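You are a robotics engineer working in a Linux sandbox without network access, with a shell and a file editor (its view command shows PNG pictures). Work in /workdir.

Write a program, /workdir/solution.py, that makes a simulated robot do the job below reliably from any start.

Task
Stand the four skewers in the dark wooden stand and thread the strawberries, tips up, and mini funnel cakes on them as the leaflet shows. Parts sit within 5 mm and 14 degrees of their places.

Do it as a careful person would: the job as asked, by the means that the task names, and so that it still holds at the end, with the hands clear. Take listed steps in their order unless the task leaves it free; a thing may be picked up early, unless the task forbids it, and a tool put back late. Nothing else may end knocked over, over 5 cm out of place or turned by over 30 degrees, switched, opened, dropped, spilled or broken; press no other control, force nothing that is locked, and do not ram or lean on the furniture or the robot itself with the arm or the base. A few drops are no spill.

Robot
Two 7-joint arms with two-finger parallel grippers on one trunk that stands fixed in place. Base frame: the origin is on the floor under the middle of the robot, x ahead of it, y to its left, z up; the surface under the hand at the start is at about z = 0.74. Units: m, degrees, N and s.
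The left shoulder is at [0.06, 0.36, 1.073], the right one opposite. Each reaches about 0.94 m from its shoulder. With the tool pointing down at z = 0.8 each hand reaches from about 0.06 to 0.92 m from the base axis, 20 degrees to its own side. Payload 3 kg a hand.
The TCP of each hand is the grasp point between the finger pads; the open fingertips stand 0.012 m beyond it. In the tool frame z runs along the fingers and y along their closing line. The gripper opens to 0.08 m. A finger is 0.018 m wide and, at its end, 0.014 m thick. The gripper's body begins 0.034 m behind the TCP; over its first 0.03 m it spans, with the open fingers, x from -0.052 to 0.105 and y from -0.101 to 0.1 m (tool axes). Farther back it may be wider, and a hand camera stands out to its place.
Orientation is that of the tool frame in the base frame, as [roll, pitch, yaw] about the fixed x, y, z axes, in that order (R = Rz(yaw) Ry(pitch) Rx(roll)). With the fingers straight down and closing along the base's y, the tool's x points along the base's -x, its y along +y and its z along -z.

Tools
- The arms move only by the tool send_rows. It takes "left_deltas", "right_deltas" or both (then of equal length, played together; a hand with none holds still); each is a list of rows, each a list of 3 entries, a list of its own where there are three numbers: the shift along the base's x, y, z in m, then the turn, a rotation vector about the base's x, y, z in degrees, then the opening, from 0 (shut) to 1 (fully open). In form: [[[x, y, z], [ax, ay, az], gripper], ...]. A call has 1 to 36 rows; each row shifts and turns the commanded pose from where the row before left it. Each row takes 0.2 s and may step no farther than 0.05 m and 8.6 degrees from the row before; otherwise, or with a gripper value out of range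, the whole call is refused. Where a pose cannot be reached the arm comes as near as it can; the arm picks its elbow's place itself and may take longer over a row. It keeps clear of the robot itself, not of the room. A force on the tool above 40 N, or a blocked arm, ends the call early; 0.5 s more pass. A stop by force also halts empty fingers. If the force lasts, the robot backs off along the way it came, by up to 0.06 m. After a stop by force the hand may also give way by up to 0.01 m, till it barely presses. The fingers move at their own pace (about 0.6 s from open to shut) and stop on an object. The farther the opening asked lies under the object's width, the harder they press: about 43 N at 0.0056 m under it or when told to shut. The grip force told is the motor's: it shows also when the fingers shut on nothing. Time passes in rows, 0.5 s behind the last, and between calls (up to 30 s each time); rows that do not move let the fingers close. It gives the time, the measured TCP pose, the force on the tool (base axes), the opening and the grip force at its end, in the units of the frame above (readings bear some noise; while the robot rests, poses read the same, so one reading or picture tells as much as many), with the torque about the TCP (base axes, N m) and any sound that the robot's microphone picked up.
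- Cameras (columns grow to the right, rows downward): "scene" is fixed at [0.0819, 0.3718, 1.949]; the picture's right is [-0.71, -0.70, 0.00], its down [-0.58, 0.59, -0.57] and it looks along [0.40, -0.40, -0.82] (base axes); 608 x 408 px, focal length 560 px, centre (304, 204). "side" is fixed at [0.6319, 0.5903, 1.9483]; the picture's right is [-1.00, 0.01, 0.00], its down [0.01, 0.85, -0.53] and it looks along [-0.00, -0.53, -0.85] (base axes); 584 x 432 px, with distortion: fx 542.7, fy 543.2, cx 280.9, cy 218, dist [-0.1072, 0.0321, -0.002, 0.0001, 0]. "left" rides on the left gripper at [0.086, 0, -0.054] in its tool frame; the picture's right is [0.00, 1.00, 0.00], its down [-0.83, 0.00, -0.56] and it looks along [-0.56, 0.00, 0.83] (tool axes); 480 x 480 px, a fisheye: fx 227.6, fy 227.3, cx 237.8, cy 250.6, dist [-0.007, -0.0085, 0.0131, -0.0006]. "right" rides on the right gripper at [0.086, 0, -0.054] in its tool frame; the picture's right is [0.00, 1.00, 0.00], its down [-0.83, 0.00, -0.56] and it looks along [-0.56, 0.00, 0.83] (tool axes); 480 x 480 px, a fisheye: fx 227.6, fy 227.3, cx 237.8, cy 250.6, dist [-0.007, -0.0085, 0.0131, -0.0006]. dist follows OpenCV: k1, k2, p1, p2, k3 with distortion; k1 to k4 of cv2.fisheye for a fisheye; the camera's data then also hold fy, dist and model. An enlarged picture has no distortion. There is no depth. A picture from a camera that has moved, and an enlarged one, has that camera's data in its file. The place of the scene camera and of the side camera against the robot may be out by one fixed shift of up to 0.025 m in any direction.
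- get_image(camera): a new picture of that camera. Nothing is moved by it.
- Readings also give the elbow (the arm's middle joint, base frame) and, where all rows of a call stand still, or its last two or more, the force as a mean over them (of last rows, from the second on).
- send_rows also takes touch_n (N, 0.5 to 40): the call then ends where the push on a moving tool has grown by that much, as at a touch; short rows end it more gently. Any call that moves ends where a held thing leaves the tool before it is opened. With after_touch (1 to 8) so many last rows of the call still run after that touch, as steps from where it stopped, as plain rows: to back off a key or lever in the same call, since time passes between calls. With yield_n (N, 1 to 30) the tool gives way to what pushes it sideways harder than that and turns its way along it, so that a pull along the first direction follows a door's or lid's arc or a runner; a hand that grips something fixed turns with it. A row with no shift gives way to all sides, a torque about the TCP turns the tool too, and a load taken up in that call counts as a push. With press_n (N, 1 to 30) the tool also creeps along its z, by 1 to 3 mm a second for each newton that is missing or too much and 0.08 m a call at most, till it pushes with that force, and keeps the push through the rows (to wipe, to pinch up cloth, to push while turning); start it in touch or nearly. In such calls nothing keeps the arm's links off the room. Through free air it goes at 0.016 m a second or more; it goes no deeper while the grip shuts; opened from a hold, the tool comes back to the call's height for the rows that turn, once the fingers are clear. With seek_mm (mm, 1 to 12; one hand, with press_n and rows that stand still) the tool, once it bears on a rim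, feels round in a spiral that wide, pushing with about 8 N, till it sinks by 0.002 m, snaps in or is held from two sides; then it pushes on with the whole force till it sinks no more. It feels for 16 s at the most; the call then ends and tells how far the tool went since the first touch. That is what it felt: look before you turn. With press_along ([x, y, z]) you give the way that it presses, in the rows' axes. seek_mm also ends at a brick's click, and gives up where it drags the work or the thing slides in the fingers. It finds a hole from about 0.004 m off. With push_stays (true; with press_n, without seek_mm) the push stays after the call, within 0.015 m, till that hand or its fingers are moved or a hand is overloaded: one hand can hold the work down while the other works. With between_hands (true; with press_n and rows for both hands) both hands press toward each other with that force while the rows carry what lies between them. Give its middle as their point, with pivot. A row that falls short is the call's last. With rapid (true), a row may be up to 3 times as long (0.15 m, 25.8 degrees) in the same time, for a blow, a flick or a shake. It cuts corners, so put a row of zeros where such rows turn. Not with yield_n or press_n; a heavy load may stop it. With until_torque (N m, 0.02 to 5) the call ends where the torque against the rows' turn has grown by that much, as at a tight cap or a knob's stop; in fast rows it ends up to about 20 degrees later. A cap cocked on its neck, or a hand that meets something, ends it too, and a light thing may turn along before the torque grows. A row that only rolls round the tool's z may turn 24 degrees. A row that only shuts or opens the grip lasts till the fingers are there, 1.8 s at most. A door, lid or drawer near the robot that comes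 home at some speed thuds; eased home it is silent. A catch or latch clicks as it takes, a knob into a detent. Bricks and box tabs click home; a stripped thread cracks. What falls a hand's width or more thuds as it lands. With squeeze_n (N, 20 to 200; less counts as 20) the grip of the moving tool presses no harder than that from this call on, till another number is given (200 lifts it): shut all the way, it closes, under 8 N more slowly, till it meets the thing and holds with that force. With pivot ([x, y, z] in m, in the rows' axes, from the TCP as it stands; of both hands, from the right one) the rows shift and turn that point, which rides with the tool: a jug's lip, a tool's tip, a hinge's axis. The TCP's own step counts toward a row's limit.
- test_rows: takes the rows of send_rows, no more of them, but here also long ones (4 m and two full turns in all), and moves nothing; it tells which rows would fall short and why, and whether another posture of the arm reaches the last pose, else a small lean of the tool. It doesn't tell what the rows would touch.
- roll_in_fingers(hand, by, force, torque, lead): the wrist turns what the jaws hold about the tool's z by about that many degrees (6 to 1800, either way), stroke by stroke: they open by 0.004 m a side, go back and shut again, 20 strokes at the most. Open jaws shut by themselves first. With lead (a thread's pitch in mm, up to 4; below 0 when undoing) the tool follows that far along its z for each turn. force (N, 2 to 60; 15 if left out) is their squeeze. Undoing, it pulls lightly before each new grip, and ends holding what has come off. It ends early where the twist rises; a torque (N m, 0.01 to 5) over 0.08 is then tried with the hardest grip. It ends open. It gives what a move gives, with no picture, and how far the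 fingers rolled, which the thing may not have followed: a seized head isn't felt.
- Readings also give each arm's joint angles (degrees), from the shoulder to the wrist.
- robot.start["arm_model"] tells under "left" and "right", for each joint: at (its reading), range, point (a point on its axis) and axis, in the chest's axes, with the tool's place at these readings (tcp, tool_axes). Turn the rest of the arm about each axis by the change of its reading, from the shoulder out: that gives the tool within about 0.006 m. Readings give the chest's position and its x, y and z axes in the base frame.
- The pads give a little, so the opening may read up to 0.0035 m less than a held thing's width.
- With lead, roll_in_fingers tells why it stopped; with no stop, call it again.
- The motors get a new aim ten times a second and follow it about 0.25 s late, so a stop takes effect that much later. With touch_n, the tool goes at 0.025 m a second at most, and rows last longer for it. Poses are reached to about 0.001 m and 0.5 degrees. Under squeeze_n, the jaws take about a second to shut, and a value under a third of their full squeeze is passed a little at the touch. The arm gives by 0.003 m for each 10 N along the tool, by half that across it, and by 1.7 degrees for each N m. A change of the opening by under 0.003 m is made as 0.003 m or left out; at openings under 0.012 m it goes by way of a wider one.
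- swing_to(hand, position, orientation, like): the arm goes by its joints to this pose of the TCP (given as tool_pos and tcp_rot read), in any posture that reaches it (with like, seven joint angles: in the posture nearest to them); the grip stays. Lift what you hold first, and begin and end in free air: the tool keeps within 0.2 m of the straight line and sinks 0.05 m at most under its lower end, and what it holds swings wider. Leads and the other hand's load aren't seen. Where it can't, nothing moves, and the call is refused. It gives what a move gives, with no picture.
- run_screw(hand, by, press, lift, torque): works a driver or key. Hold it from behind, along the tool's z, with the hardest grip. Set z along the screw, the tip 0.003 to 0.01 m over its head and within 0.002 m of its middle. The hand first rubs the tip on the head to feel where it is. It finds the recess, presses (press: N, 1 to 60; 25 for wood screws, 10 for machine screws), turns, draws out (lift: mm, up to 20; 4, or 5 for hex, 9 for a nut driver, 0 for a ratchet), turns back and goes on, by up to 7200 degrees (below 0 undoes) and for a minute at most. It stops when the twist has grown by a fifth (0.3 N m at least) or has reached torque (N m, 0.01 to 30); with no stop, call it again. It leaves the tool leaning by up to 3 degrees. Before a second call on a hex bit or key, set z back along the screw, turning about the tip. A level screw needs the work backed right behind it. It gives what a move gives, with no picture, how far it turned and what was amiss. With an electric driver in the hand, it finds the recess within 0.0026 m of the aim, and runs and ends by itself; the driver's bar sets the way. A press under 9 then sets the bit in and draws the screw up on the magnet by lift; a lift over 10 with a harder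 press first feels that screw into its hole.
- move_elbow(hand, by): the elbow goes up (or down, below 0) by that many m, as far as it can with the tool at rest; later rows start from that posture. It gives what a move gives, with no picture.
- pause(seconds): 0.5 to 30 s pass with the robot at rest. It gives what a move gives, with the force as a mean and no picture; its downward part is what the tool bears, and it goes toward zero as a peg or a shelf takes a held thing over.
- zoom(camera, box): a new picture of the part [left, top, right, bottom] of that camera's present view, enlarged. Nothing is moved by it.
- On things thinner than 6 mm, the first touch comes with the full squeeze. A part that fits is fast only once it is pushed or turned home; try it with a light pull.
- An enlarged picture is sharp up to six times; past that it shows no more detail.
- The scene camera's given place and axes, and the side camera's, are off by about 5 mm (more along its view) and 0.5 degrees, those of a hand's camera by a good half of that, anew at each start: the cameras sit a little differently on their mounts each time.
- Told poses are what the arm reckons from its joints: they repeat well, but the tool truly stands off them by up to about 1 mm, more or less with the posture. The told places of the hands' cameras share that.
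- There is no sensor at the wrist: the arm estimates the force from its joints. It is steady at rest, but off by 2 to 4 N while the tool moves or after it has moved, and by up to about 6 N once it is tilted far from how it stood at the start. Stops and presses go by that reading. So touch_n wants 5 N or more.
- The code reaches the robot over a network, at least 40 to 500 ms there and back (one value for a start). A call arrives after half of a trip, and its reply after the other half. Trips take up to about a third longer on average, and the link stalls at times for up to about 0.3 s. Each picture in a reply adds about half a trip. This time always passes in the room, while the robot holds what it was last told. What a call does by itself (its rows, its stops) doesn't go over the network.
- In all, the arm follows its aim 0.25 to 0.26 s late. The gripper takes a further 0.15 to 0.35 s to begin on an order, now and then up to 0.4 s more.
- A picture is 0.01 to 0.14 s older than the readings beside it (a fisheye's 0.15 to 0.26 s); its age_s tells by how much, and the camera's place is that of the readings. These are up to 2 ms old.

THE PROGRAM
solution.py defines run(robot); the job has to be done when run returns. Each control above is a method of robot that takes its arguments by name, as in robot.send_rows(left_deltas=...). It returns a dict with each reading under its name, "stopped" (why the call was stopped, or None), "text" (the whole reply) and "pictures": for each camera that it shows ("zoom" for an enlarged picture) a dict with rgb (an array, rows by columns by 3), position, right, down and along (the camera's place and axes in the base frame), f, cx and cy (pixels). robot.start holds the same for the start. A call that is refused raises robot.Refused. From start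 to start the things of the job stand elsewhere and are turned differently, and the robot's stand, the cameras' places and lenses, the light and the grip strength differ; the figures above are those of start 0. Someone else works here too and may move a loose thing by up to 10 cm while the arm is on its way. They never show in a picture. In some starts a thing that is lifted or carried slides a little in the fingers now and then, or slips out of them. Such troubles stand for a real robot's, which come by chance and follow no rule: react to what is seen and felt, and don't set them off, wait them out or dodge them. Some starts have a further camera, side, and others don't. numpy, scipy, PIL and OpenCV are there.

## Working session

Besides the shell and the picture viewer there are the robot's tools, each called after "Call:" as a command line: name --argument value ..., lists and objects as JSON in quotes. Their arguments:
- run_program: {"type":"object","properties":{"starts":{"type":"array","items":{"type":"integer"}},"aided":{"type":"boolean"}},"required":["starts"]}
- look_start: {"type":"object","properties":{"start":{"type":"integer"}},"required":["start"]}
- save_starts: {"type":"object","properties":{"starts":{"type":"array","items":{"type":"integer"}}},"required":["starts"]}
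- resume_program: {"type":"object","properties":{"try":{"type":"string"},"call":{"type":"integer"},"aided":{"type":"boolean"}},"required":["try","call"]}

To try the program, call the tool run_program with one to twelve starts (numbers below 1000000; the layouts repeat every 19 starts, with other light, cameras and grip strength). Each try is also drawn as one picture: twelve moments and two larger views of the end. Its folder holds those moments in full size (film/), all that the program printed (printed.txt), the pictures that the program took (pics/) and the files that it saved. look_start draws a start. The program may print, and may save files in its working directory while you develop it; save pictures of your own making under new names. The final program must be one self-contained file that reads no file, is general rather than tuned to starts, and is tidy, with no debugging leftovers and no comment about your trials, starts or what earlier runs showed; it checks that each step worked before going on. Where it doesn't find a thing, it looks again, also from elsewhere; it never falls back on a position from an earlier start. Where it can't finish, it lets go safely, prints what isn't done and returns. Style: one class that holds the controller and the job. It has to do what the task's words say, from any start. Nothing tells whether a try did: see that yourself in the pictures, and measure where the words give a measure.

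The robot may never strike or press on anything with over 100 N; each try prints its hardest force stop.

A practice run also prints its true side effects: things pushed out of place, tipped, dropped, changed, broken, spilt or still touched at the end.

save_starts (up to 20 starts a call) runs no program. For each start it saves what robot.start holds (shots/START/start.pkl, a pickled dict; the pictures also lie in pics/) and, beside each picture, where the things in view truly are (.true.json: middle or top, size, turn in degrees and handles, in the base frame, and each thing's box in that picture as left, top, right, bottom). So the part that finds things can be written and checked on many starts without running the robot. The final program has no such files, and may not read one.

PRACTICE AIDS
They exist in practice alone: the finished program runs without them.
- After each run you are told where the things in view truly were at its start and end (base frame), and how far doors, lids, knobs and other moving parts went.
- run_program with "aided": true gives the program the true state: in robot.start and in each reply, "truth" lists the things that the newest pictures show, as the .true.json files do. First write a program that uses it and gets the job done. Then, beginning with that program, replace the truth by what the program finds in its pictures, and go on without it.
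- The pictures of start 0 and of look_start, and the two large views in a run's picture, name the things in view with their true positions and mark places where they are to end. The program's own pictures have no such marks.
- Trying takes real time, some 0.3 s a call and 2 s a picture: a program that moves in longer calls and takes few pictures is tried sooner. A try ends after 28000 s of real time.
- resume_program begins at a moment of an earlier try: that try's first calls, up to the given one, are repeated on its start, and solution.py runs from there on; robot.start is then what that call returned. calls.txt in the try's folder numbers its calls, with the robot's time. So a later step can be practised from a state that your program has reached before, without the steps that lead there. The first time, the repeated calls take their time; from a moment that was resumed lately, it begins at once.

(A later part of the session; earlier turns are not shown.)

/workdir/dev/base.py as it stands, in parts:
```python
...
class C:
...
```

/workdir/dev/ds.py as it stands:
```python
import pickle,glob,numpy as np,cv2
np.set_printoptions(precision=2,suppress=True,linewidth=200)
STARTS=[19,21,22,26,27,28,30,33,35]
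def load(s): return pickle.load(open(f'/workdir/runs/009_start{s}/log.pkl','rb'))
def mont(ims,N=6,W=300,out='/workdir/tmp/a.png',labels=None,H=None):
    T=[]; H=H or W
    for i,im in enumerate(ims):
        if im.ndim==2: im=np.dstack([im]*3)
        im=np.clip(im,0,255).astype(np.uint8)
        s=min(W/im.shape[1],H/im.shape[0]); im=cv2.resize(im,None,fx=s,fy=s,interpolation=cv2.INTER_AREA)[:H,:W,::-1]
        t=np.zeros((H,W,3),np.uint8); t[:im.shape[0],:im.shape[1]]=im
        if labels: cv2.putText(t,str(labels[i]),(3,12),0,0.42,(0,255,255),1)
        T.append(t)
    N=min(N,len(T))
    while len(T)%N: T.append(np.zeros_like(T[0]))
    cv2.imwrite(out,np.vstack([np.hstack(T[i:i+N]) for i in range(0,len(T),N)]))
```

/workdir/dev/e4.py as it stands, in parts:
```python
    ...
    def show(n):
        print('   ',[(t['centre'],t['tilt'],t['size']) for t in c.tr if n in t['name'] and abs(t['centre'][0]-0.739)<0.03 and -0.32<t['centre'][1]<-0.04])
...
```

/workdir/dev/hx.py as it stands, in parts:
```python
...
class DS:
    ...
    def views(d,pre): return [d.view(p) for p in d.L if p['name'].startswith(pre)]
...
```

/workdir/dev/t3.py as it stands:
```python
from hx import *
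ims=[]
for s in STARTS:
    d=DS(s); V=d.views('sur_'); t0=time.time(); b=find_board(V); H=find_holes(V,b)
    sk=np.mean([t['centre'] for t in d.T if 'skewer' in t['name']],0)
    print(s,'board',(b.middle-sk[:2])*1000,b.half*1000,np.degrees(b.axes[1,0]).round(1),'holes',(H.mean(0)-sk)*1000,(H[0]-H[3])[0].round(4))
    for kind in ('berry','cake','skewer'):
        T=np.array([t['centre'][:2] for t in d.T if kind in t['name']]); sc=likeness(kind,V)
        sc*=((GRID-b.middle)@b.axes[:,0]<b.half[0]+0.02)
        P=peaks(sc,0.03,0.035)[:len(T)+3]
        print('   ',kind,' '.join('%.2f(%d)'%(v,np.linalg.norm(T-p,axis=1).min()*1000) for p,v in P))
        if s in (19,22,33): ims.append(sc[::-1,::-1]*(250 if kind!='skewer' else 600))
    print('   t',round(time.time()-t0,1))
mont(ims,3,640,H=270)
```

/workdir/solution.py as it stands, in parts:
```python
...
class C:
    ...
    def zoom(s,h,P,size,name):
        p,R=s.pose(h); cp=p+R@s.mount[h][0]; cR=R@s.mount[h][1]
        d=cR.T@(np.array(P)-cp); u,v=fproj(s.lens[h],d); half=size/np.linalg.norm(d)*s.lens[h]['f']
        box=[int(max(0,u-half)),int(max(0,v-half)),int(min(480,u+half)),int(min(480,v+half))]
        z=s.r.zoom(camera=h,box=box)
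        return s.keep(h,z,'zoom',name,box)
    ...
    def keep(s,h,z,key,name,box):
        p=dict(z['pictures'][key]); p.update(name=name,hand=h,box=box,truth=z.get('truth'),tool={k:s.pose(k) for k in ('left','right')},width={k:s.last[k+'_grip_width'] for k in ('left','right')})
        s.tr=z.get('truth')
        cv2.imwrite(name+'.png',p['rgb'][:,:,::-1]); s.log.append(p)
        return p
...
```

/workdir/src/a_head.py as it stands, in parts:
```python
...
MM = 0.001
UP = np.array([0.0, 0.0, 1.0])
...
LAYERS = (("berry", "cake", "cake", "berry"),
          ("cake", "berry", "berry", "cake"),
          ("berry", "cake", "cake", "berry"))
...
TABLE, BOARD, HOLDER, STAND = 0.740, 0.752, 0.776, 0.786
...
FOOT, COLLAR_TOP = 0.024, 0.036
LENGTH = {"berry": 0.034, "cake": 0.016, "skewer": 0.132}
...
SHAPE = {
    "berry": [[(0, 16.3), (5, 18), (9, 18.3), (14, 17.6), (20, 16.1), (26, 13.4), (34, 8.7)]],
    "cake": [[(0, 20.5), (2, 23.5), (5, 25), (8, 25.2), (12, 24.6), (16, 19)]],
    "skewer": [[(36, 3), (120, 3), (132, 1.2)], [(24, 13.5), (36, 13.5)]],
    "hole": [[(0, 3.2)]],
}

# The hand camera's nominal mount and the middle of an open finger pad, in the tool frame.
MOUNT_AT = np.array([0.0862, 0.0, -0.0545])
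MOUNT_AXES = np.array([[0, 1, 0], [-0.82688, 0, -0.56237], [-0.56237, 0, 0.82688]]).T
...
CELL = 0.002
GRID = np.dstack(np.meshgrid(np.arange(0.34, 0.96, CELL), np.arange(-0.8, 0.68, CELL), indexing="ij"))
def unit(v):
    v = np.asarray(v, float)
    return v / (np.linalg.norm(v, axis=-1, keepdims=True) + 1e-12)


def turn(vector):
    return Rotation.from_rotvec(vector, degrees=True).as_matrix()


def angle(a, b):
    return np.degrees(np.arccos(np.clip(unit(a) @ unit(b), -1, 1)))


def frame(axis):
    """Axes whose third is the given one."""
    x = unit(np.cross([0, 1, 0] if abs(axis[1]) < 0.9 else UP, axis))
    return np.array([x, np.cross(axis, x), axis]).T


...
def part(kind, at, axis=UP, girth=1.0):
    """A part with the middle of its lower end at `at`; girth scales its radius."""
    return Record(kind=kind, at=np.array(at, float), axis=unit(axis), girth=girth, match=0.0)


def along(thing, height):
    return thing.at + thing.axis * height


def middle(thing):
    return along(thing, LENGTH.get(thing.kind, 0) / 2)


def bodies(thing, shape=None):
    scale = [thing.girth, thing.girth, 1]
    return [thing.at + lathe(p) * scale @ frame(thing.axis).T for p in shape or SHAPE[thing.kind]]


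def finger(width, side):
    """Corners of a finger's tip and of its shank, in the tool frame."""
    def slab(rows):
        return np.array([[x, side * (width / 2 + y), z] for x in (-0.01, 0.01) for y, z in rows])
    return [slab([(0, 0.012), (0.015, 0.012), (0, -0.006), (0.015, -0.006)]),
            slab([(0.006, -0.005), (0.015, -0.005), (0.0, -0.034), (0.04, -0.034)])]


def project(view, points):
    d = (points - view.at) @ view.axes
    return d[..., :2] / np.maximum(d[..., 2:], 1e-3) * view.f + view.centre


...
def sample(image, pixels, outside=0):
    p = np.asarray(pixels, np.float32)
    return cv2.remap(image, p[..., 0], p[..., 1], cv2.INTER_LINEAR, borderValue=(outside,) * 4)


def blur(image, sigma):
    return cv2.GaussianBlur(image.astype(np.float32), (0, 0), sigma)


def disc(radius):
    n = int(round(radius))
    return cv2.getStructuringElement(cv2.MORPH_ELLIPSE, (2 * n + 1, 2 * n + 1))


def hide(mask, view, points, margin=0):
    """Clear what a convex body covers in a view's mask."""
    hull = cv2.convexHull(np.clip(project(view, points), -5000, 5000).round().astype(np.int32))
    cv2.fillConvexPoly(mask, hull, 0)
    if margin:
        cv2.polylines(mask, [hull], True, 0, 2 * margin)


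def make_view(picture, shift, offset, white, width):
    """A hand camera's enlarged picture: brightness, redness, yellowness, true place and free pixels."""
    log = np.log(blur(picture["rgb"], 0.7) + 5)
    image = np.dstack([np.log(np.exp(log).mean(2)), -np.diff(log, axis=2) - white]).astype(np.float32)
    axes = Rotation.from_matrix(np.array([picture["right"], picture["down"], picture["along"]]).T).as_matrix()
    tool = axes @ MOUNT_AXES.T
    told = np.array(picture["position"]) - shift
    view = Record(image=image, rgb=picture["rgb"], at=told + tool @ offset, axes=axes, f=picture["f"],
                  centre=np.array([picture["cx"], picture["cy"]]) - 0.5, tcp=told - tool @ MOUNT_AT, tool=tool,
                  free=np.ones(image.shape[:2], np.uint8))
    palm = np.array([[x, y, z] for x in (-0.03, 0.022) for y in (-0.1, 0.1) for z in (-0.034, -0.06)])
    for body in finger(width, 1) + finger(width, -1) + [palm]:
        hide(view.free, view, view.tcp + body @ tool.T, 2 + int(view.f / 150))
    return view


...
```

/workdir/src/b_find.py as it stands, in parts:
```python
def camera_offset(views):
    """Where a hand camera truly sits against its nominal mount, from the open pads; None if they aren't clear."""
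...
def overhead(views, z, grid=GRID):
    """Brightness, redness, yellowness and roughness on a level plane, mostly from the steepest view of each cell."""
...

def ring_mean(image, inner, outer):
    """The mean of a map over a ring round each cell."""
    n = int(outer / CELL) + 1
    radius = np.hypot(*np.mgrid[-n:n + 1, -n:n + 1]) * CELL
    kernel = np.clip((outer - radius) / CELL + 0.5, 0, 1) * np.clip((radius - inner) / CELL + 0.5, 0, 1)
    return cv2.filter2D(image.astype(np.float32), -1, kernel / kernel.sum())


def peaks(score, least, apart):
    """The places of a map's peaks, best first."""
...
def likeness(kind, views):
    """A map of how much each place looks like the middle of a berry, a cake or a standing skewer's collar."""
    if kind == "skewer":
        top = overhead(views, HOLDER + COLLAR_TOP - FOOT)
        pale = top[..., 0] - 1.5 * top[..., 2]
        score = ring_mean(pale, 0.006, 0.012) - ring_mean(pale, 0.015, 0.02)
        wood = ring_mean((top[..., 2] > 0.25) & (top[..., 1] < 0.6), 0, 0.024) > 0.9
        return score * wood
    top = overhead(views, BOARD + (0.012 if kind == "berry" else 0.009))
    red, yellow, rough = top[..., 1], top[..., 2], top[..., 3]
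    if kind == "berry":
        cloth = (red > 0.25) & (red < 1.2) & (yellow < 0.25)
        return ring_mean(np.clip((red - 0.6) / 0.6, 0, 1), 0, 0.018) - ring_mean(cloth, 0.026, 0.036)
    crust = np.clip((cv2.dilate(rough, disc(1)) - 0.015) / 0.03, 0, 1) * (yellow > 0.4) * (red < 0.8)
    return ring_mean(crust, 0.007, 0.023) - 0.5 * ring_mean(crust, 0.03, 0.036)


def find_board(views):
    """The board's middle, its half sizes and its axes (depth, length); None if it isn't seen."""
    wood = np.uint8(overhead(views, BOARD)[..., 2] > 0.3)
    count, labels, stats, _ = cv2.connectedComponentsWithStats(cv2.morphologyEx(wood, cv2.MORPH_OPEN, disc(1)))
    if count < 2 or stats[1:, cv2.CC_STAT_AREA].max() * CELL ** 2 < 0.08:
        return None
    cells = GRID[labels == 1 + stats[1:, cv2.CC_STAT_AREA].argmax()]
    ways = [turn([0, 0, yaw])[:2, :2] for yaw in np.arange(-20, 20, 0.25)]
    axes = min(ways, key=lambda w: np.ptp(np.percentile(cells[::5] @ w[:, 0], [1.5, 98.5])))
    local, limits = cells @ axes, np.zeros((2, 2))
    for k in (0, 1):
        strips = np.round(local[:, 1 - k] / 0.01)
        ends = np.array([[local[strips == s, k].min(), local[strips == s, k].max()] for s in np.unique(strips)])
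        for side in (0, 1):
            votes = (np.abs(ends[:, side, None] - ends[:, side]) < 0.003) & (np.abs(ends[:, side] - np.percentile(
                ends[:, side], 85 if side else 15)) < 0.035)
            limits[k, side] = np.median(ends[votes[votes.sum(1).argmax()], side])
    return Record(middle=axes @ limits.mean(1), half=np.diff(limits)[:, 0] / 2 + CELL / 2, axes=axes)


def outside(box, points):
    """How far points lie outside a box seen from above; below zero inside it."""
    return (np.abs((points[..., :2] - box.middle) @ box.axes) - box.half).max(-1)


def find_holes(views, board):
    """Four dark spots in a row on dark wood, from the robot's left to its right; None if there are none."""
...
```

```bash
cd /workdir; python3 - <<'E'
p='src/b_find.py'; s=open(p).read()
s=s.replace('''def ring_mean(image, inner, outer):
    """The mean of a map over a ring round each cell."""
    n = int(outer / CELL) + 1
    radius = np.hypot(*np.mgrid[-n:n + 1, -n:n + 1]) * CELL
    kernel = np.clip((outer - radius) / CELL + 0.5, 0, 1) * np.clip((radius - inner) / CELL + 0.5, 0, 1)
    return cv2.filter2D(image.astype(np.float32), -1, kernel / kernel.sum())
''','''def ring_mean(image, inner, outer, sector=None):
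    """The mean of a map over a ring round each cell, or over one of the ring's eight sectors."""
    n = int(outer / CELL) + 1
    x, y = np.mgrid[-n:n + 1, -n:n + 1] * CELL
    radius = np.hypot(x, y)
    kernel = np.clip((outer - radius) / CELL + 0.5, 0, 1) * np.clip((radius - inner) / CELL + 0.5, 0, 1)
    if sector is not None:
        kernel *= np.maximum(np.cos(np.arctan2(y, x) - sector * np.pi / 4) - 0.8, 0)
    return cv2.filter2D(image.astype(np.float32), -1, kernel / kernel.sum())
''')
s=s.replace('''        score = ring_mean(pale, 0.006, 0.012) - ring_mean(pale, 0.015, 0.02)
        wood = ring_mean((top[..., 2] > 0.25) & (top[..., 1] < 0.6), 0, 0.024) > 0.9
        return score * wood
''','''        steps = np.sort([ring_mean(pale, 0.008, 0.012, k) - ring_mean(pale, 0.015, 0.019, k) for k in range(8)], 0)
        wood = ring_mean((top[..., 2] > 0.25) & (top[..., 1] < 0.6), 0, 0.012) > 0.9
        return 3 * steps[1:4].mean(0) * wood
''')
s=s.replace('''    crust = np.clip((cv2.dilate(rough, disc(1)) - 0.015) / 0.03, 0, 1) * (yellow > 0.4) * (red < 0.8)
    return ring_mean(crust, 0.007, 0.023) - 0.5 * ring_mean(crust, 0.03, 0.036)
''','''    crust = np.clip((rough - 0.015) / 0.04, 0, 1) * (yellow > 0.4) * (red < 0.8)
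    crust *= np.clip((red - np.median(red[yellow > 0.4]) + 0.02) / 0.1, 0.2, 1)
    filled = np.sort([ring_mean(crust, 0.008, 0.024, k) for k in range(8)], 0)
    return filled[:4].mean(0) * (1 - ring_mean(crust, 0.029, 0.035))
''')
s=s.replace('''            votes = (np.abs(ends[:, side, None] - ends[:, side]) < 0.003) & (np.abs(ends[:, side] - np.percentile(
                ends[:, side], 85 if side else 15)) < 0.035)
            limits[k, side] = np.median(ends[votes[votes.sum(1).argmax()], side])
''','''            end = ends[:, side]
            end = end[np.abs(end - (end.max() if side else end.min())) < 0.08]
            votes = np.abs(end[:, None] - end) < 0.003
            limits[k, side] = np.median(end[votes[votes.sum(1).argmax()]])
''')
open(p,'w').write(s)
E
cd dev; python3 t3.py | grep -v berry
```

```text
19 board [109.5   1. ] [160.5 430. ] 0.0 holes [142.   0. -32.] 0.0
    cake 0.69(2) 0.65(3) 0.65(0) 0.63(2) 0.61(1) 0.49(4) 0.35(124) 0.30(342) 0.30(293)
    skewer 0.82(295) 0.76(2) 0.73(1) 0.70(2) 0.63(2) 0.32(136) 0.24(192)
   t 1.9
21 board [110.   1.] [159. 430.] 0.0 holes [140.   0. -32.] 0.0
    cake 0.73(0) 0.72(4) 0.60(2) 0.59(4) 0.58(3) 0.56(2) 0.21(468) 0.19(123) 0.19(454)
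    skewer 1.09(1) 1.00(1) 0.98(0) 0.86(2) 0.42(310) 0.28(170) 0.25(192)
   t 2.0
22 board [108.   1.] [158.98 427.88] -0.2 holes [138.   0. -32.] 0.0
    cake 0.70(2) 0.67(2) 0.65(4) 0.63(5) 0.54(4) 0.52(2) 0.17(356) 0.17(250) 0.16(286)
    skewer 1.08(2) 0.96(2) 0.80(2) 0.79(2) 0.57(297) 0.55(235) 0.31(109)
   t 2.0
26 board [109.09   0.95] [160.12 430.04] 0.2 holes [138.   0. -32.] 0.0
    cake 0.66(0) 0.65(2) 0.57(2) 0.53(2) 0.52(5) 0.49(1) 0.29(148) 0.26(266) 0.25(240)
    skewer 0.83(2) 0.80(2) 0.66(2) 0.66(4) 0.30(265) 0.26(151) 0.23(188)
   t 2.1
27 board [108.   3.] [159. 428.] 0.0 holes [138.   2. -32.] 0.0
    cake 0.60(1) 0.60(2) 0.56(2) 0.51(6) 0.50(6) 0.46(5) 0.20(482) 0.19(544) 0.18(530)
    skewer 1.03(2) 0.91(3) 0.82(2) 0.78(2) 0.52(277) 0.21(37) 0.20(119)
   t 1.9
28 board [110.   0.] [159. 429.] 0.0 holes [140.   0. -32.] 0.0
    cake 0.65(0) 0.65(2) 0.62(1) 0.52(7) 0.50(0) 0.40(4) 0.18(286) 0.17(591) 0.17(559)
    skewer 1.15(0) 1.08(1) 1.01(1) 0.76(0) 0.51(288) 0.38(210) 0.25(192)
   t 1.9
30 board [108.88   1.07] [159.03 427.94] -0.2 holes [138.   2. -32.] 0.0
    cake 0.72(1) 0.68(2) 0.67(3) 0.64(9) 0.60(3) 0.44(7) 0.20(107) 0.18(262) 0.17(428)
    skewer 1.10(2) 1.07(2) 1.01(3) 0.81(3) 0.29(186) 0.23(354) 0.23(263)
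   t 1.9
33 board [110.01  -0.17] [159.83 429.18] 0.5 holes [140.   0. -32.] 0.0
    cake 0.68(7) 0.65(7) 0.65(2) 0.64(1) 0.63(3) 0.56(2) 0.18(471) 0.18(460) 0.14(522)
    skewer 0.99(1) 0.85(1) 0.81(1) 0.75(2) 0.60(372) 0.37(244) 0.30(101)
   t 2.0
35 board [110.  -1.] [159. 430.] 0.0 holes [140.   0. -32.] 0.0
    cake 0.69(2) 0.62(4) 0.60(2) 0.60(1) 0.53(3) 0.51(6) 0.18(348) 0.17(491) 0.17(469)
    skewer 1.03(0) 0.85(0) 0.82(2) 0.80(1) 0.22(190) 0.22(269) 0.19(101)
   t 2.0
```

```bash
cd /workdir
grep -h -i -A3 "short\|reach" runs/00[2-4]*/printed.txt | cut -c1-420 | head -24; grep -n "test_rows" dev/e*.py | head -5
cat > dev/t4.py <<'E'
from hx import *
ims=[]
for s in (22,33):
    d=DS(s); V=d.views('sur_'); b=find_board(V)
    VL=[v for v in V if v.hand=='left']; best=None; Z=np.arange(0.74,0.83,0.003); C=[]
    for z in Z:
        A=[overhead([v],z) for v in VL[:2]]; C.append(blur(np.abs(A[0][...,1]-A[1][...,1]),3))
    H=Z[np.argmin(C,0)]; m=cv2.morphologyEx(np.uint8(overhead(VL[:1],0.76)[...,1]>0.3),cv2.MORPH_CLOSE,disc(4))*(outside(b,GRID)>0)
    ims.append(cv2.applyColorMap(np.uint8((H-0.74)*2550*m),cv2.COLORMAP_TURBO)[::-1,::-1,::-1][60:260,:200])
    print(np.percentile(H[(m>0)&(GRID[...,1]>0.4)],[10,50,90,97]))
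    # leaflet: sweep planes
    far=b.middle[0]+b.half[0]; VV=d.views('fin_right_2')+d.views('fin_left_2'); R=[]
    for x0 in np.arange(0,0.06,0.003):
        for lean in range(0,40,2):
            u,y=np.meshgrid(np.arange(0.01,0.2,0.001),np.arange(-0.15,0.15,0.001)+b.middle[1],indexing='ij')
            P=np.dstack([far+x0+u*np.sin(np.radians(lean)),y,0.74+u*np.cos(np.radians(lean))])
            I=[sample(v.image[...,0],project(v,P)) for v in VV]; m=np.all([sample(v.free,project(v,P))>0 for v in VV],0)
            R.append((np.corrcoef(I[0][m],I[1][m])[0,1],x0,lean))
    print(max(R))
ims.append(cv2.imread('/workdir/start0/pics/000_side.png')[...,::-1]); ims.append(cv2.imread('/workdir/start0/pics/000_right.png')[::-1,::-1,::-1])
mont(ims,4,480)
E
cd dev; python3 t4.py
```

```text
[0.74 0.82 0.83 0.83]
(np.float64(0.9889244148514805), np.float64(0.003), 32)
[0.74 0.82 0.83 0.83]
(np.float64(0.9597256886938077), np.float64(0.018000000000000002), 24)
```

View /workdir/tmp/a.png

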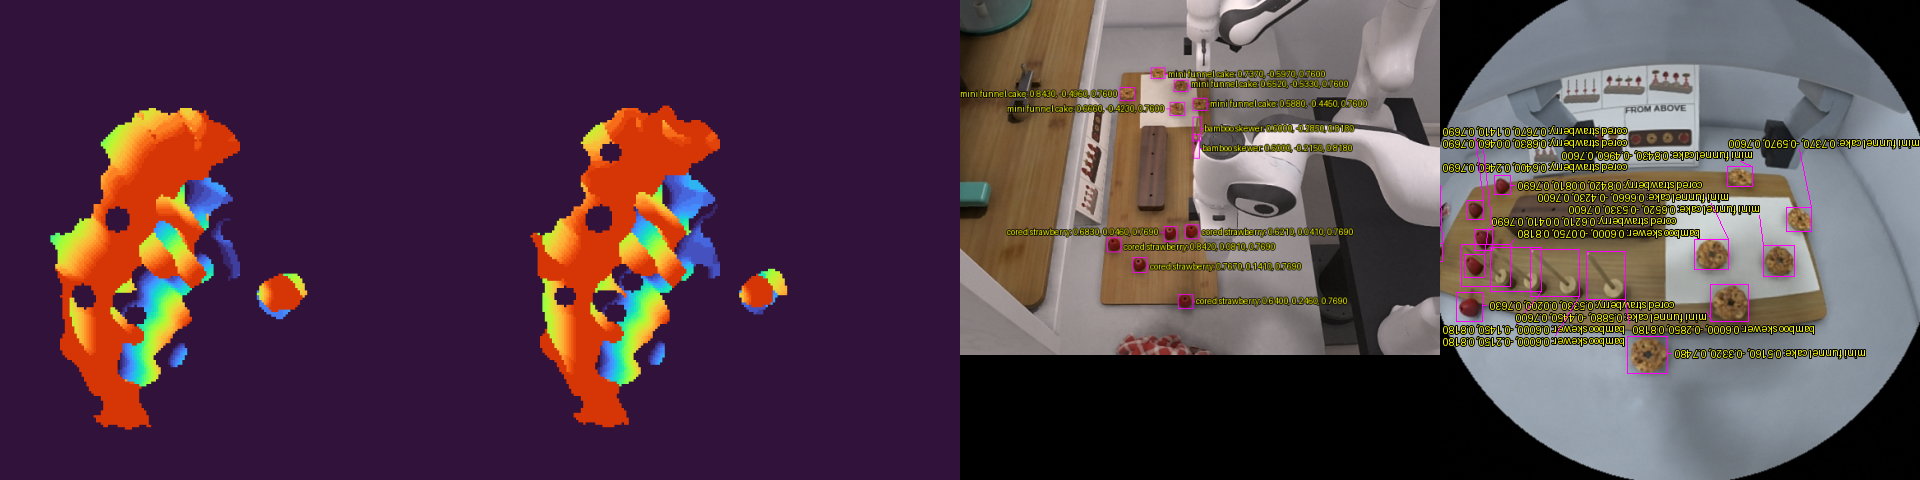

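```bash
cd /workdir; python3 - <<'E'
p='src/a_head.py'; s=open(p).read()
s=s.replace('''# The hand camera's nominal''','''# Where the fingers take a part (height on its axis), and how wide they come to it.
GRASP_HEIGHTS = {"berry": (0.0138, 0.016, 0.018), "cake": (0.0138, 0.016, 0.018), "skewer": (0.108, 0.07)}
OPEN_WIDTH = {"berry": 0.05, "cake": 0.064, "skewer": 0.028}
# Soft food is felt for with ever narrower openings: the first one, the step and the last one.
FEEL = {"berry": (0.0388, 0.00035, 0.032), "cake": (0.054, 0.0006, 0.047)}
SOFT_GRIP = 1.1

# The arms: shoulder, middle of the wrist's roll, resting place, and where the survey pictures are taken.
ARMS = {"right": ((0.06, -0.36, 1.073), 45, (0.42, -0.44, 1.05), (-0.5, -0.3, -0.1)),
        "left": ((0.06, 0.36, 1.073), -45, (0.38, 0.55, 1.05), (0.4, 0.2, 0.0))}
FULL_WIDTH = 0.08
DOWN = np.diag([-1.0, 1.0, -1.0])
# The hand without its fingers, as cross-sections (z, x from, x to, y from, y to), with the air each piece needs.
HAND = (([(-0.034, -0.024, 0.024, -0.102, 0.102), (-0.05, -0.032, 0.032, -0.102, 0.102),
          (-0.1, -0.032, 0.032, -0.102, 0.102)], 0.004),
        ([(-0.04, -0.052, -0.02, -0.022, 0.022), (-0.1, -0.052, -0.02, -0.022, 0.022)], 0.005),
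        ([(-0.038, 0.066, 0.105, -0.022, 0.022), (-0.06, 0.03, 0.105, -0.022, 0.022),
          (-0.1, 0.03, 0.105, -0.022, 0.022)], 0.005),
        ([(-0.1, -0.05, 0.05, -0.05, 0.05), (-0.27, -0.09, 0.09, -0.09, 0.09)], 0.01))
# Sideways margins round obstacles, and what it costs a plan to have no more than that.
MARGINS, MARGIN_COSTS = (0.002, 0.004, 0.008, 0.014, 0.022), np.array([np.inf, 6.0, 2.5, 1.0, 0.3, 0.0])

# The hand camera's nominal''')
s=s.replace('''def finger(width, side):
    """Corners of a finger's tip and of its shank, in the tool frame."""
    def slab(rows):
        return np.array([[x, side * (width / 2 + y), z] for x in (-0.01, 0.01) for y, z in rows])
    return [slab([(0, 0.012), (0.015, 0.012), (0, -0.006), (0.015, -0.006)]),
            slab([(0.006, -0.005), (0.015, -0.005), (0.0, -0.034), (0.04, -0.034)])]
''','''def fingers(width):
    """The tips and shanks of both fingers, in the form of HAND."""
    tip, shank = ((0.012, 0, 0.015), (-0.006, 0, 0.015)), ((-0.005, 0.006, 0.015), (-0.034, 0, 0.04))
    return [([(z, -0.0095, 0.0095, side * (width / 2 + inner), side * (width / 2 + outer))
              for z, inner, outer in rows], air) for side in (-1, 1) for rows, air in ((tip, 0.0012), (shank, 0.003))]


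def corners(sections):
    return np.array([(x, y, s[0]) for s in sections for x in s[1:3] for y in s[3:5]])
''')
s=s.replace('''    palm = np.array([[x, y, z] for x in (-0.03, 0.022) for y in (-0.1, 0.1) for z in (-0.034, -0.06)])
    for body in finger(width, 1) + finger(width, -1) + [palm]:
        hide(view.free, view, view.tcp + body @ tool.T, 2 + int(view.f / 150))
''','''    for sections, _ in fingers(width) + [(HAND[0][0][:2], 0)]:
        hide(view.free, view, view.tcp + corners(sections) @ tool.T, 1 + int(view.f / 200))
''')
open(p,'w').write(s)
E
cat > src/b_plan.py <<'E'


def shell(width):
    """Points on the surface of the hand with its fingers so far apart, and the air that each needs below it."""
    points, airs = [], []
    for sections, air in fingers(width) + list(HAND):
        pitch = max(0.004, 1.5 * air)
        table = np.array(sections[::-1])
        levels = np.linspace(table[0, 0], table[-1, 0], 2 + int(np.ptp(table[:, 0]) / pitch))
        for z in levels:
            x0, x1, y0, y1 = (np.interp(z, table[:, 0], table[:, k]) for k in range(1, 5))
            face = np.dstack(np.meshgrid(np.linspace(x0, x1, 2 + int((x1 - x0) / pitch)),
                                         np.linspace(y0, y1, 2 + int(abs(y1 - y0) / pitch)), z))
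            rim = np.ones(face.shape[:2], bool)
            rim[1:-1, 1:-1] = z == levels[-1]
            points.append(face[rim])
            airs.append(np.full(rim.sum(), air))
    return np.vstack(points).astype(np.float32), np.concatenate(airs).astype(np.float32)


def cells(points):
    index = np.round((points[..., :2] - GRID[0, 0]) / CELL).astype(int)
    return np.clip(index[..., 0], 0, GRID.shape[0] - 1), np.clip(index[..., 1], 0, GRID.shape[1] - 1)


def raise_to(heights, thing):
    """Enter a part in a height map."""
    for solid, profile in zip(bodies(thing), SHAPE[thing.kind]):
        rings = solid.reshape(len(profile), -1, 3)
        for pair in zip(rings, rings[1:]):
            points, covered = np.vstack(pair), np.zeros(heights.shape, np.uint8)
            cv2.fillConvexPoly(covered, cv2.convexHull(np.int32(np.transpose(cells(points)[::-1]))), 1)
            np.maximum(heights, covered * np.float32(points[:, 2].max()), out=heights)


def room_costs(widened, places, axes, width):
    """What each pose of the hand costs for its nearness to things; infinite where it touches them."""
    points, air = shell(width)
    levels = np.zeros(len(places), int)
    for first in range(0, len(places), 100):
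        some = slice(first, first + 100)
        world = points @ np.float32(axes[some]).transpose(0, 2, 1) + np.float32(places[some])[:, None]
        below = cells(world)
        levels[some] = sum((world[..., 2] - air > heights[below]).all(1) for heights in widened)
    return MARGIN_COSTS[levels]


def lean_to(start, end):
    """The shortest turn from one direction to another, as a rotation vector."""
    return unit(np.cross(start, end) + [0, 1e-9, 0]) * angle(start, end)


def tool_axes(yaw, pitch=0.0):
    """The tool with a level closing line; a positive pitch raises its camera's side."""
    return turn([0, 0, yaw]) @ DOWN @ turn([0, pitch, 0])


def lean_and_yaw(hand, place, axes):
    """How the tool leans, its yaw counted within the wrist's range, and how far that is from the range's middle."""
    lean = lean_to(-UP, axes[:, 2])
    level = turn(-lean) @ axes @ DOWN
    easy = np.degrees(np.arctan2(*(place - hand.shoulder)[1::-1])) + hand.easy_roll
    strain = (np.degrees(np.arctan2(level[1, 0], level[0, 0])) - easy + 180) % 360 - 180
    return lean, easy + strain, abs(strain)


def spare_reach(hand, place, pointing=-UP):
    """How much farther the arm could stretch with the tool at this place."""
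    flange = place - 0.207 * pointing - hand.shoulder
    ahead = flange @ pointing
    return 0.719 - np.hypot(ahead, np.sqrt(np.maximum((flange ** 2).sum(-1) - ahead ** 2, 0)) - 0.088)


def arm_cost(hand, place, axes, steepest=52):
    """What a pose, with the way up from it, costs the arm; infinite where it can't be had."""
    lean, _, strain = lean_and_yaw(hand, place, axes)
    tilt = np.linalg.norm(lean)
    spare = min(spare_reach(hand, p, axes[:, 2]) for p in (place, np.r_[place[:2], 0.99]))
    if tilt > steepest or strain > 148 - 0.3 * tilt or spare < 0.012:
        return np.inf
    return 0.015 * tilt + 1.2 * (strain / 148) ** 4 + 60 * max(0.03 - spare, 0)


def between(hand, start, end, step):
    """Poses in even steps from one pose to another, the wrist rolling within its range."""
    (lean0, yaw0, _), (lean1, yaw1, _) = lean_and_yaw(hand, *start), lean_and_yaw(hand, *end)
    turning = abs(yaw1 - yaw0) + np.linalg.norm(lean1 - lean0)
    count = int(max(np.linalg.norm(end[0] - start[0]) / step, turning / min(8, 250 * step + 1))) + 1
    return [(start[0] + s * (end[0] - start[0]), turn(lean0 + s * (lean1 - lean0)) @ tool_axes(yaw0 + s * (yaw1 - yaw0)))
            for s in np.arange(1, count + 1) / count]


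def into_tool(thing, place, axes):
    return part(thing.kind, (thing.at - place) @ axes, thing.axis @ axes, thing.girth)


def out_of_tool(held, place, axes):
    return part(held.kind, place + axes @ held.at, axes @ held.axis, held.girth)


def pitch_of(held):
    """The tool's pitch at which a held part stands upright."""
    return np.degrees(np.arctan2(held.axis[0], -held.axis[2]))


def ranked(options, widened, width):
    """The options whose hand poses are free, cheapest first."""
    options = [o for o in options if np.isfinite(o.cost)]
    if options:
        places, axes = np.array([o.place for o in options]), np.array([o.axes for o in options])
        nearness = np.maximum(room_costs(widened, places, axes, width),
                              room_costs(widened, places - 0.025 * axes[:, :, 2] * np.array(
                                  [o.slanted for o in options])[:, None] + 0.003 * UP, axes, width))
        for option, cost in zip(options, nearness):
            option.cost += cost
    return sorted((o for o in options if np.isfinite(o.cost)), key=lambda o: o.cost)
E
cat > src/c_job.py <<'E'


class Trouble(Exception):
    """A step did not work."""


class SkewerJob:
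    """Drives both arms and does the job."""

    def __init__(self, robot):
        self.robot, self.reading = robot, robot.start
        self.hands = []
        for name, (shoulder, easy_roll, rest, survey) in ARMS.items():
            hand = Record(name=name, shoulder=np.array(shoulder), easy_roll=easy_roll, rest=np.array(rest),
                          survey=survey, width=FULL_WIDTH, held=None, offset=np.zeros(3), white=np.zeros(2),
                          calibrated=False)
            hand.aim = self.pose(hand)
            hand.lens = robot.start["pictures"].get(name) or robot.get_image(camera=name)["pictures"][name]
            hand.shift = hand.lens["position"] - hand.aim[0] - hand.aim[1] @ MOUNT_AT
            self.hands.append(hand)
        self.board = self.holes = self.ground = None
        self.loose, self.holders = [], []
        self.stacks = [[] for _ in range(4)]

    # ----- Moving -----

    def pose(self, hand):
        axes = Rotation.from_euler("xyz", self.reading[hand.name + "_tcp_rot"], degrees=True).as_matrix()
        return np.array(self.reading[hand.name + "_tool_pos"]), axes

    def rows(self, hand, poses):
        return [[(b[0] - a[0]).tolist(), Rotation.from_matrix(b[1] @ a[1].T).as_rotvec(degrees=True).tolist(),
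                 hand.width / FULL_WIDTH] for a, b in zip([hand.aim] + poses, poses)]

    def move(self, hand, waypoints, step=0.04, **options):
        """Go through the waypoints. Returns whether a touch that was asked for ended the move."""
        poses = [hand.aim]
        for waypoint in waypoints:
            poses += between(hand, poses[-1], waypoint, step)
        poses = poses[1:] + poses[-1:]
        for first in range(0, len(poses), 36):
            some = poses[first:first + 36]
            self.reading = self.robot.send_rows(**{hand.name + "_deltas": self.rows(hand, some)}, **options)
            place, axes = self.pose(hand)
            stopped = self.reading["stopped"]
            if stopped or np.linalg.norm(place - some[-1][0]) > 0.005 or angle(axes[:, 0], some[-1][1][:, 0]) > 3:
                hand.aim = place, axes
                if stopped and "touch_n" in options and "touch" in stopped:
                    return True
                raise Trouble(f"the {hand.name} arm stopped: {stopped or 'it fell short'}")
            hand.aim = some[-1]
        return False

    def shift(self, hand, by, step=0.02, **options):
        return self.move(hand, [(hand.aim[0] + by, hand.aim[1])], step, **options)

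    def set_width(self, hand, *widths, **options):
        """Give the fingers these openings in turn; returns the grip force."""
        rows = [[[0, 0, 0], [0, 0, 0], width / FULL_WIDTH] for width in widths]
        self.reading = self.robot.send_rows(**{hand.name + "_deltas": rows}, **options)
        hand.width = widths[-1]
        if self.reading["stopped"]:
            hand.aim = self.pose(hand)
        return self.reading[hand.name + "_grip_force"]

    def route(self, hand, goal):
        """Waypoints to a pose: up, across above everything on the way, and down."""
        points = shell(max(hand.width, self.reading[hand.name + "_grip_width"]))[0]
        if hand.held:
            points = np.vstack([points] + bodies(hand.held))
        level = max(hand.aim[0][2], goal[0][2])
        if self.ground is not None:
            heights = cv2.dilate(self.heights(fenced=False), disc(0.016 / CELL))
            for place, axes in between(hand, hand.aim, goal, 0.02):
                world = points @ axes.T + [place[0], place[1], 0]
                level = max(level, (heights[cells(world)] - world[:, 2]).max() + 0.018)
        ends = [(np.r_[place[:2], level], axes) for place, axes in (hand.aim, goal)]
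        return [end for end, pose in zip(ends, (hand.aim, goal)) if level - pose[0][2] > 0.001] + [goal]

    def travel(self, hand, place, axes=DOWN):
        """Take a hand to a pose, the other hand going to its rest first."""
        for other in self.hands:
            if other is not hand and np.linalg.norm(other.aim[0] - other.rest) > 0.01:
                self.move(other, self.route(other, (other.rest, DOWN)))
        self.move(hand, self.route(hand, (place, axes)), 0.03 if hand.held else 0.045)

    # ----- Looking -----

    def picture(self, hand, points):
        """An enlarged picture of the hand's camera that takes in these points."""
        place, axes = self.pose(hand)
        d = ((np.asarray(points) - place) @ axes - MOUNT_AT - hand.offset) @ MOUNT_AXES
        pixels = unit(d[:, :2]) * np.arctan2(np.hypot(d[:, 0], d[:, 1]), d[:, 2])[:, None] * hand.lens["f"]
        pixels += [hand.lens["cx"], hand.lens["cy"]]
        size = int(np.clip(np.ptp(pixels, axis=0).max(), 80, 340))
        left, top = np.clip((pixels.min(0) + pixels.max(0) - size) / 2, 0, 480 - size).astype(int).tolist()
        return self.robot.zoom(camera=hand.name, box=[left, top, left + size, top + size])["pictures"]["zoom"]

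    def view(self, hand, picture):
        return make_view(picture, hand.shift, hand.offset, hand.white, self.reading[hand.name + "_grip_width"])

    def look(self, hand, spots, radius):
        """A view of all that lies within the radius of the spots."""
        ball = np.vstack([np.eye(3), -np.eye(3)]) * radius
        return self.view(hand, self.picture(hand, np.vstack([spot + ball for spot in spots])))

    def survey(self, ahead=0.54):
        """Look over the whole work place with both hands; on the way each finds out how its camera sits."""
        views = []
        for hand in self.hands:
            pictures, pads = [], []
            self.set_width(hand, FULL_WIDTH, FULL_WIDTH)
            for y in hand.survey:
                self.travel(hand, np.array([ahead, y, 1.04]))
                pictures.append(self.picture(hand, [[ahead - 0.18, y, BOARD], [ahead + 0.45, y, BOARD]]))
                if not hand.calibrated:
                    place, axes = self.pose(hand)
                    pads.append(self.picture(hand, place + np.array([[0, -0.066, 0], [0, 0.066, 0]]) @ axes.T))
            if not hand.calibrated:
                offset = camera_offset([self.view(hand, p) for p in pads])
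                if offset is None:
                    raise Trouble(f"the {hand.name} camera doesn't see the finger pads clearly")
                tints = np.vstack([self.view(hand, p).image[::4, ::4, 1:].reshape(-1, 2) for p in pictures])
                hand.white = np.median(tints[tints[:, 1] < np.median(tints[:, 1])], axis=0)
                hand.offset, hand.calibrated = offset, True
            views += [self.view(hand, p) for p in pictures]
        if self.holes is None:
            self.board = find_board(views)
            self.holes = self.board and find_holes(views, self.board)
            if self.holes is None:
                raise Trouble("the board with the stand was not found")
        self.take_stock(views)

    def spot(self, kind, views):
        """Rough places of the loose parts of a kind, the likeliest first."""
        depth = (GRID - self.board.middle) @ self.board.axes[:, 0]
        score = likeness(kind, views) * (depth < self.board.half[0] + 0.02)
        for hole, stack in zip(self.holes, self.stacks):
            if stack:
                hidden = np.full(score.shape, 1, np.uint8)
                for view in views:
                    sight = hole + UP * 0.1 - view.at
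                    ends = np.array([hole, view.at + sight * (BOARD + 0.01 - view.at[2]) / sight[2]])
                    if abs(view.at[1] - hole[1]) < 0.16:
                        cv2.line(hidden, *np.transpose(cells(ends)[::-1]).tolist(), 0, 16)
                score *= hidden
        found = []
        for place, _ in peaks(score, 0.4 if kind == "skewer" else 0.27, 0.032):
            on_board = outside(self.board, place) < 0
            found.append(part(kind, np.r_[place, BOARD if on_board else TABLE]))
        return found

    def take_stock(self, views):
        """Enter the loose parts and the fixed obstacles that the views show."""
        self.loose = []
        for kind, total in (("berry", 6), ("cake", 6), ("skewer", 4)):
            wanted = total - sum(thing.kind == kind for stack in self.stacks for thing in stack)
            found = [f for f in self.spot(kind, views)
                     if all(np.linalg.norm(f.at[:2] - t.at[:2]) > 0.03 for t in self.loose)]
            self.loose += found[:wanted]
        if not self.holders:
            self.holders = [thing.at for thing in self.loose if thing.kind == "skewer"]
        ground = np.where(outside(self.board, GRID) < 0, BOARD, TABLE)
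        row = unit(self.holes[0] - self.holes[3])[:2]
        stand = Record(middle=self.holes.mean(0)[:2], half=[0.042, 0.152], axes=np.array([[row[1], -row[0]], row]).T)
        ground[outside(stand, GRID) < 0] = STAND
        for holder in self.holders:
            ground[np.linalg.norm(GRID - holder[:2], axis=2) < 0.013] = HOLDER
        top = overhead(views, BOARD)
        cloth = (top[..., 1] > 0.25) & (top[..., 2] < 0.3) & (outside(self.board, GRID) > 0.02)
        depth, aside = np.moveaxis((GRID - self.board.middle) @ self.board.axes, 2, 0)
        behind = depth - self.board.half[0]
        for thing in self.loose:
            cloth &= np.linalg.norm(GRID - thing.at[:2], axis=2) > 0.027
        cloth = cv2.morphologyEx(np.uint8(cloth & (behind < 0)), cv2.MORPH_OPEN, disc(1))
        inside = cv2.distanceTransform(cv2.morphologyEx(cloth, cv2.MORPH_CLOSE, disc(8)), cv2.DIST_L2, 3) * CELL
        ground = np.where(inside > 0, TABLE + np.minimum(0.015 + 1.2 * inside, 0.06), ground)
        leaflet = (behind > 0.005) & (np.abs((GRID - stand.middle) @ row) < 0.21)
        self.fence = np.where(leaflet, TABLE + 0.02 + 4 * behind, 0) + 2.0 * (
            (behind > 0.1) | (np.abs(aside) > self.board.half[1] + 0.22))
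        self.ground = ground.astype(np.float32)

    def heights(self, without=(), fenced=True):
        """The height of everything on the work place, seen from above."""
        heights = np.maximum(self.ground, self.fence, dtype=np.float32) if fenced else self.ground.copy()
        for thing in self.loose + sum(self.stacks, []):
            if not any(thing is other for other in without):
                raise_to(heights, thing)
        return heights

    def widened(self, without=()):
        heights = self.heights(without)
        return [cv2.dilate(heights, disc(margin / CELL)) for margin in MARGINS]

    def viewpoints(self, hand, spot):
        """Three free places from which a hand sees a spot from well apart."""
        level = 0.97 if spot[2] > 0.8 else 0.93
        places = spot * [1, 1, 0] + np.array([[x, y, level] for x in np.arange(-0.12, 0.05, 0.02)
                                              for y in np.arange(-0.14, 0.15, 0.02)])
        costs = room_costs(self.widened(), places, np.array([DOWN] * len(places)), FULL_WIDTH)
        costs[spare_reach(hand, places) < 0.015] = np.inf
        sight = (spot - places) @ DOWN
        costs += 1.0 * (np.abs(sight[:, 0]) > 0.6 * sight[:, 2])
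        if not np.isfinite(costs).any():
            return []
        chosen = [places[np.argmin(costs + 30 * np.linalg.norm(places[:, :2] - spot[:2] - wanted, axis=1))]
                  for wanted in ([-0.03, 0.11], [0.03, 0], [-0.03, -0.11])]
        return chosen if abs(hand.aim[0][1] - chosen[0][1]) < abs(hand.aim[0][1] - chosen[2][1]) else chosen[::-1]

    def measure(self, thing):
        """Find a loose part's pose from three close views."""
        centre = middle(thing)
        hand = max(self.hands, key=lambda h: min(spare_reach(h, np.r_[centre[:2], 0.93]), 0.04)
                   + 0.001 * (h.name == "right") + 0.002 * (np.linalg.norm(h.aim[0] - h.rest) > 0.01))
        views = []
        hand.width = FULL_WIDTH
        for place in self.viewpoints(hand, centre):
            self.travel(hand, place)
            views.append(self.look(hand, [thing.at, along(thing, LENGTH[thing.kind])], 0.04))
        near = [f for f in self.spot(thing.kind, views) if np.linalg.norm(f.at[:2] - centre[:2]) < 0.025]
        if not near:
            raise Trouble(f"the {thing.kind} is not where it was seen")
        found = self.best_fit(near[0], views)
        if found.match < 0.4:
            raise Trouble(f"the {thing.kind}'s outline is not clear")
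        vars(thing).update(vars(found))
        return views

    def best_fit(self, rough, views):
        """Fit a part to the views whichever way it leans; one that sits flat is set exactly upright."""
        kind, half = rough.kind, LENGTH[rough.kind] / 2
        if kind == "skewer":
            return fit(rough, views, (3, 2, 1.5, 1), shift=[3, 3, 1], lean=0.5, girth=0.001, pivot=FOOT)
        axes = [UP] + [turn([0, 0, heading]) @ turn([0, tilt, 0]) @ UP for heading in range(0, 360, 45)
                       for tilt in ((30, 105) if kind == "berry" else (20,))]
        centre = np.r_[rough.at[:2], (BOARD + rough.at[2]) / 2 + half]
        found = max((fit(part(kind, centre - half * a, a), views, (7, 5, 3, 2)) for a in axes), key=lambda f: f.match)
        found = fit(found, views, (2, 1.5, 1.5))
        centre = middle(found)
        inside = -outside(self.board, centre)
        level = BOARD if inside > -0.004 else TABLE
        if angle(found.axis, UP) < 11 and abs(centre[2] - half - level) < 0.0025:
            flat = part(kind, np.r_[centre[:2], level], UP, found.girth)
            return fit(flat, views, (2, 1.5), shift=[5, 5, 0.02], lean=0.02)
        return found

    def see_held(self, hand, also=(), **freedom):
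        """A view of the held part, and its pose in the tool frame as fitted there."""
        held = out_of_tool(hand.held, *self.pose(hand))
        view = self.look(hand, [along(held, FOOT * (held.kind == "skewer")), along(held, LENGTH[held.kind]), *also],
                         0.032 if held.kind != "skewer" else 0.018)
        guess = out_of_tool(hand.held, view.tcp, view.tool)
        found = fit(guess, [view], (4, 3, 2, 1.5, 1), pivot=-hand.held.at @ hand.held.axis, **freedom)
        held = into_tool(found, view.tcp, view.tool)
        held.match = found.match
        return view, held

    # ----- Planning -----

    def grasps(self, hand, thing, widened):
        """The free ways for a hand to take a part, cheapest first."""
        heading = np.degrees(np.arctan2(thing.axis[1], thing.axis[0]))
        upright, lying, options = turn(lean_to(UP, thing.axis)), angle(thing.axis, UP) > 50, []
        for pitch in range(-120, 121, 5) if lying else range(-30, 31, 10):
            for spin in range(0, 360, 180 if lying else 10):
                axes = upright @ tool_axes(heading + spin, pitch)
                for k, height in enumerate(GRASP_HEIGHTS[thing.kind]):
                    if thing.kind == "skewer" and k and abs(pitch) < 45 or thing.kind != "skewer" and k and lying:
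                        continue
                    place = along(thing, height)
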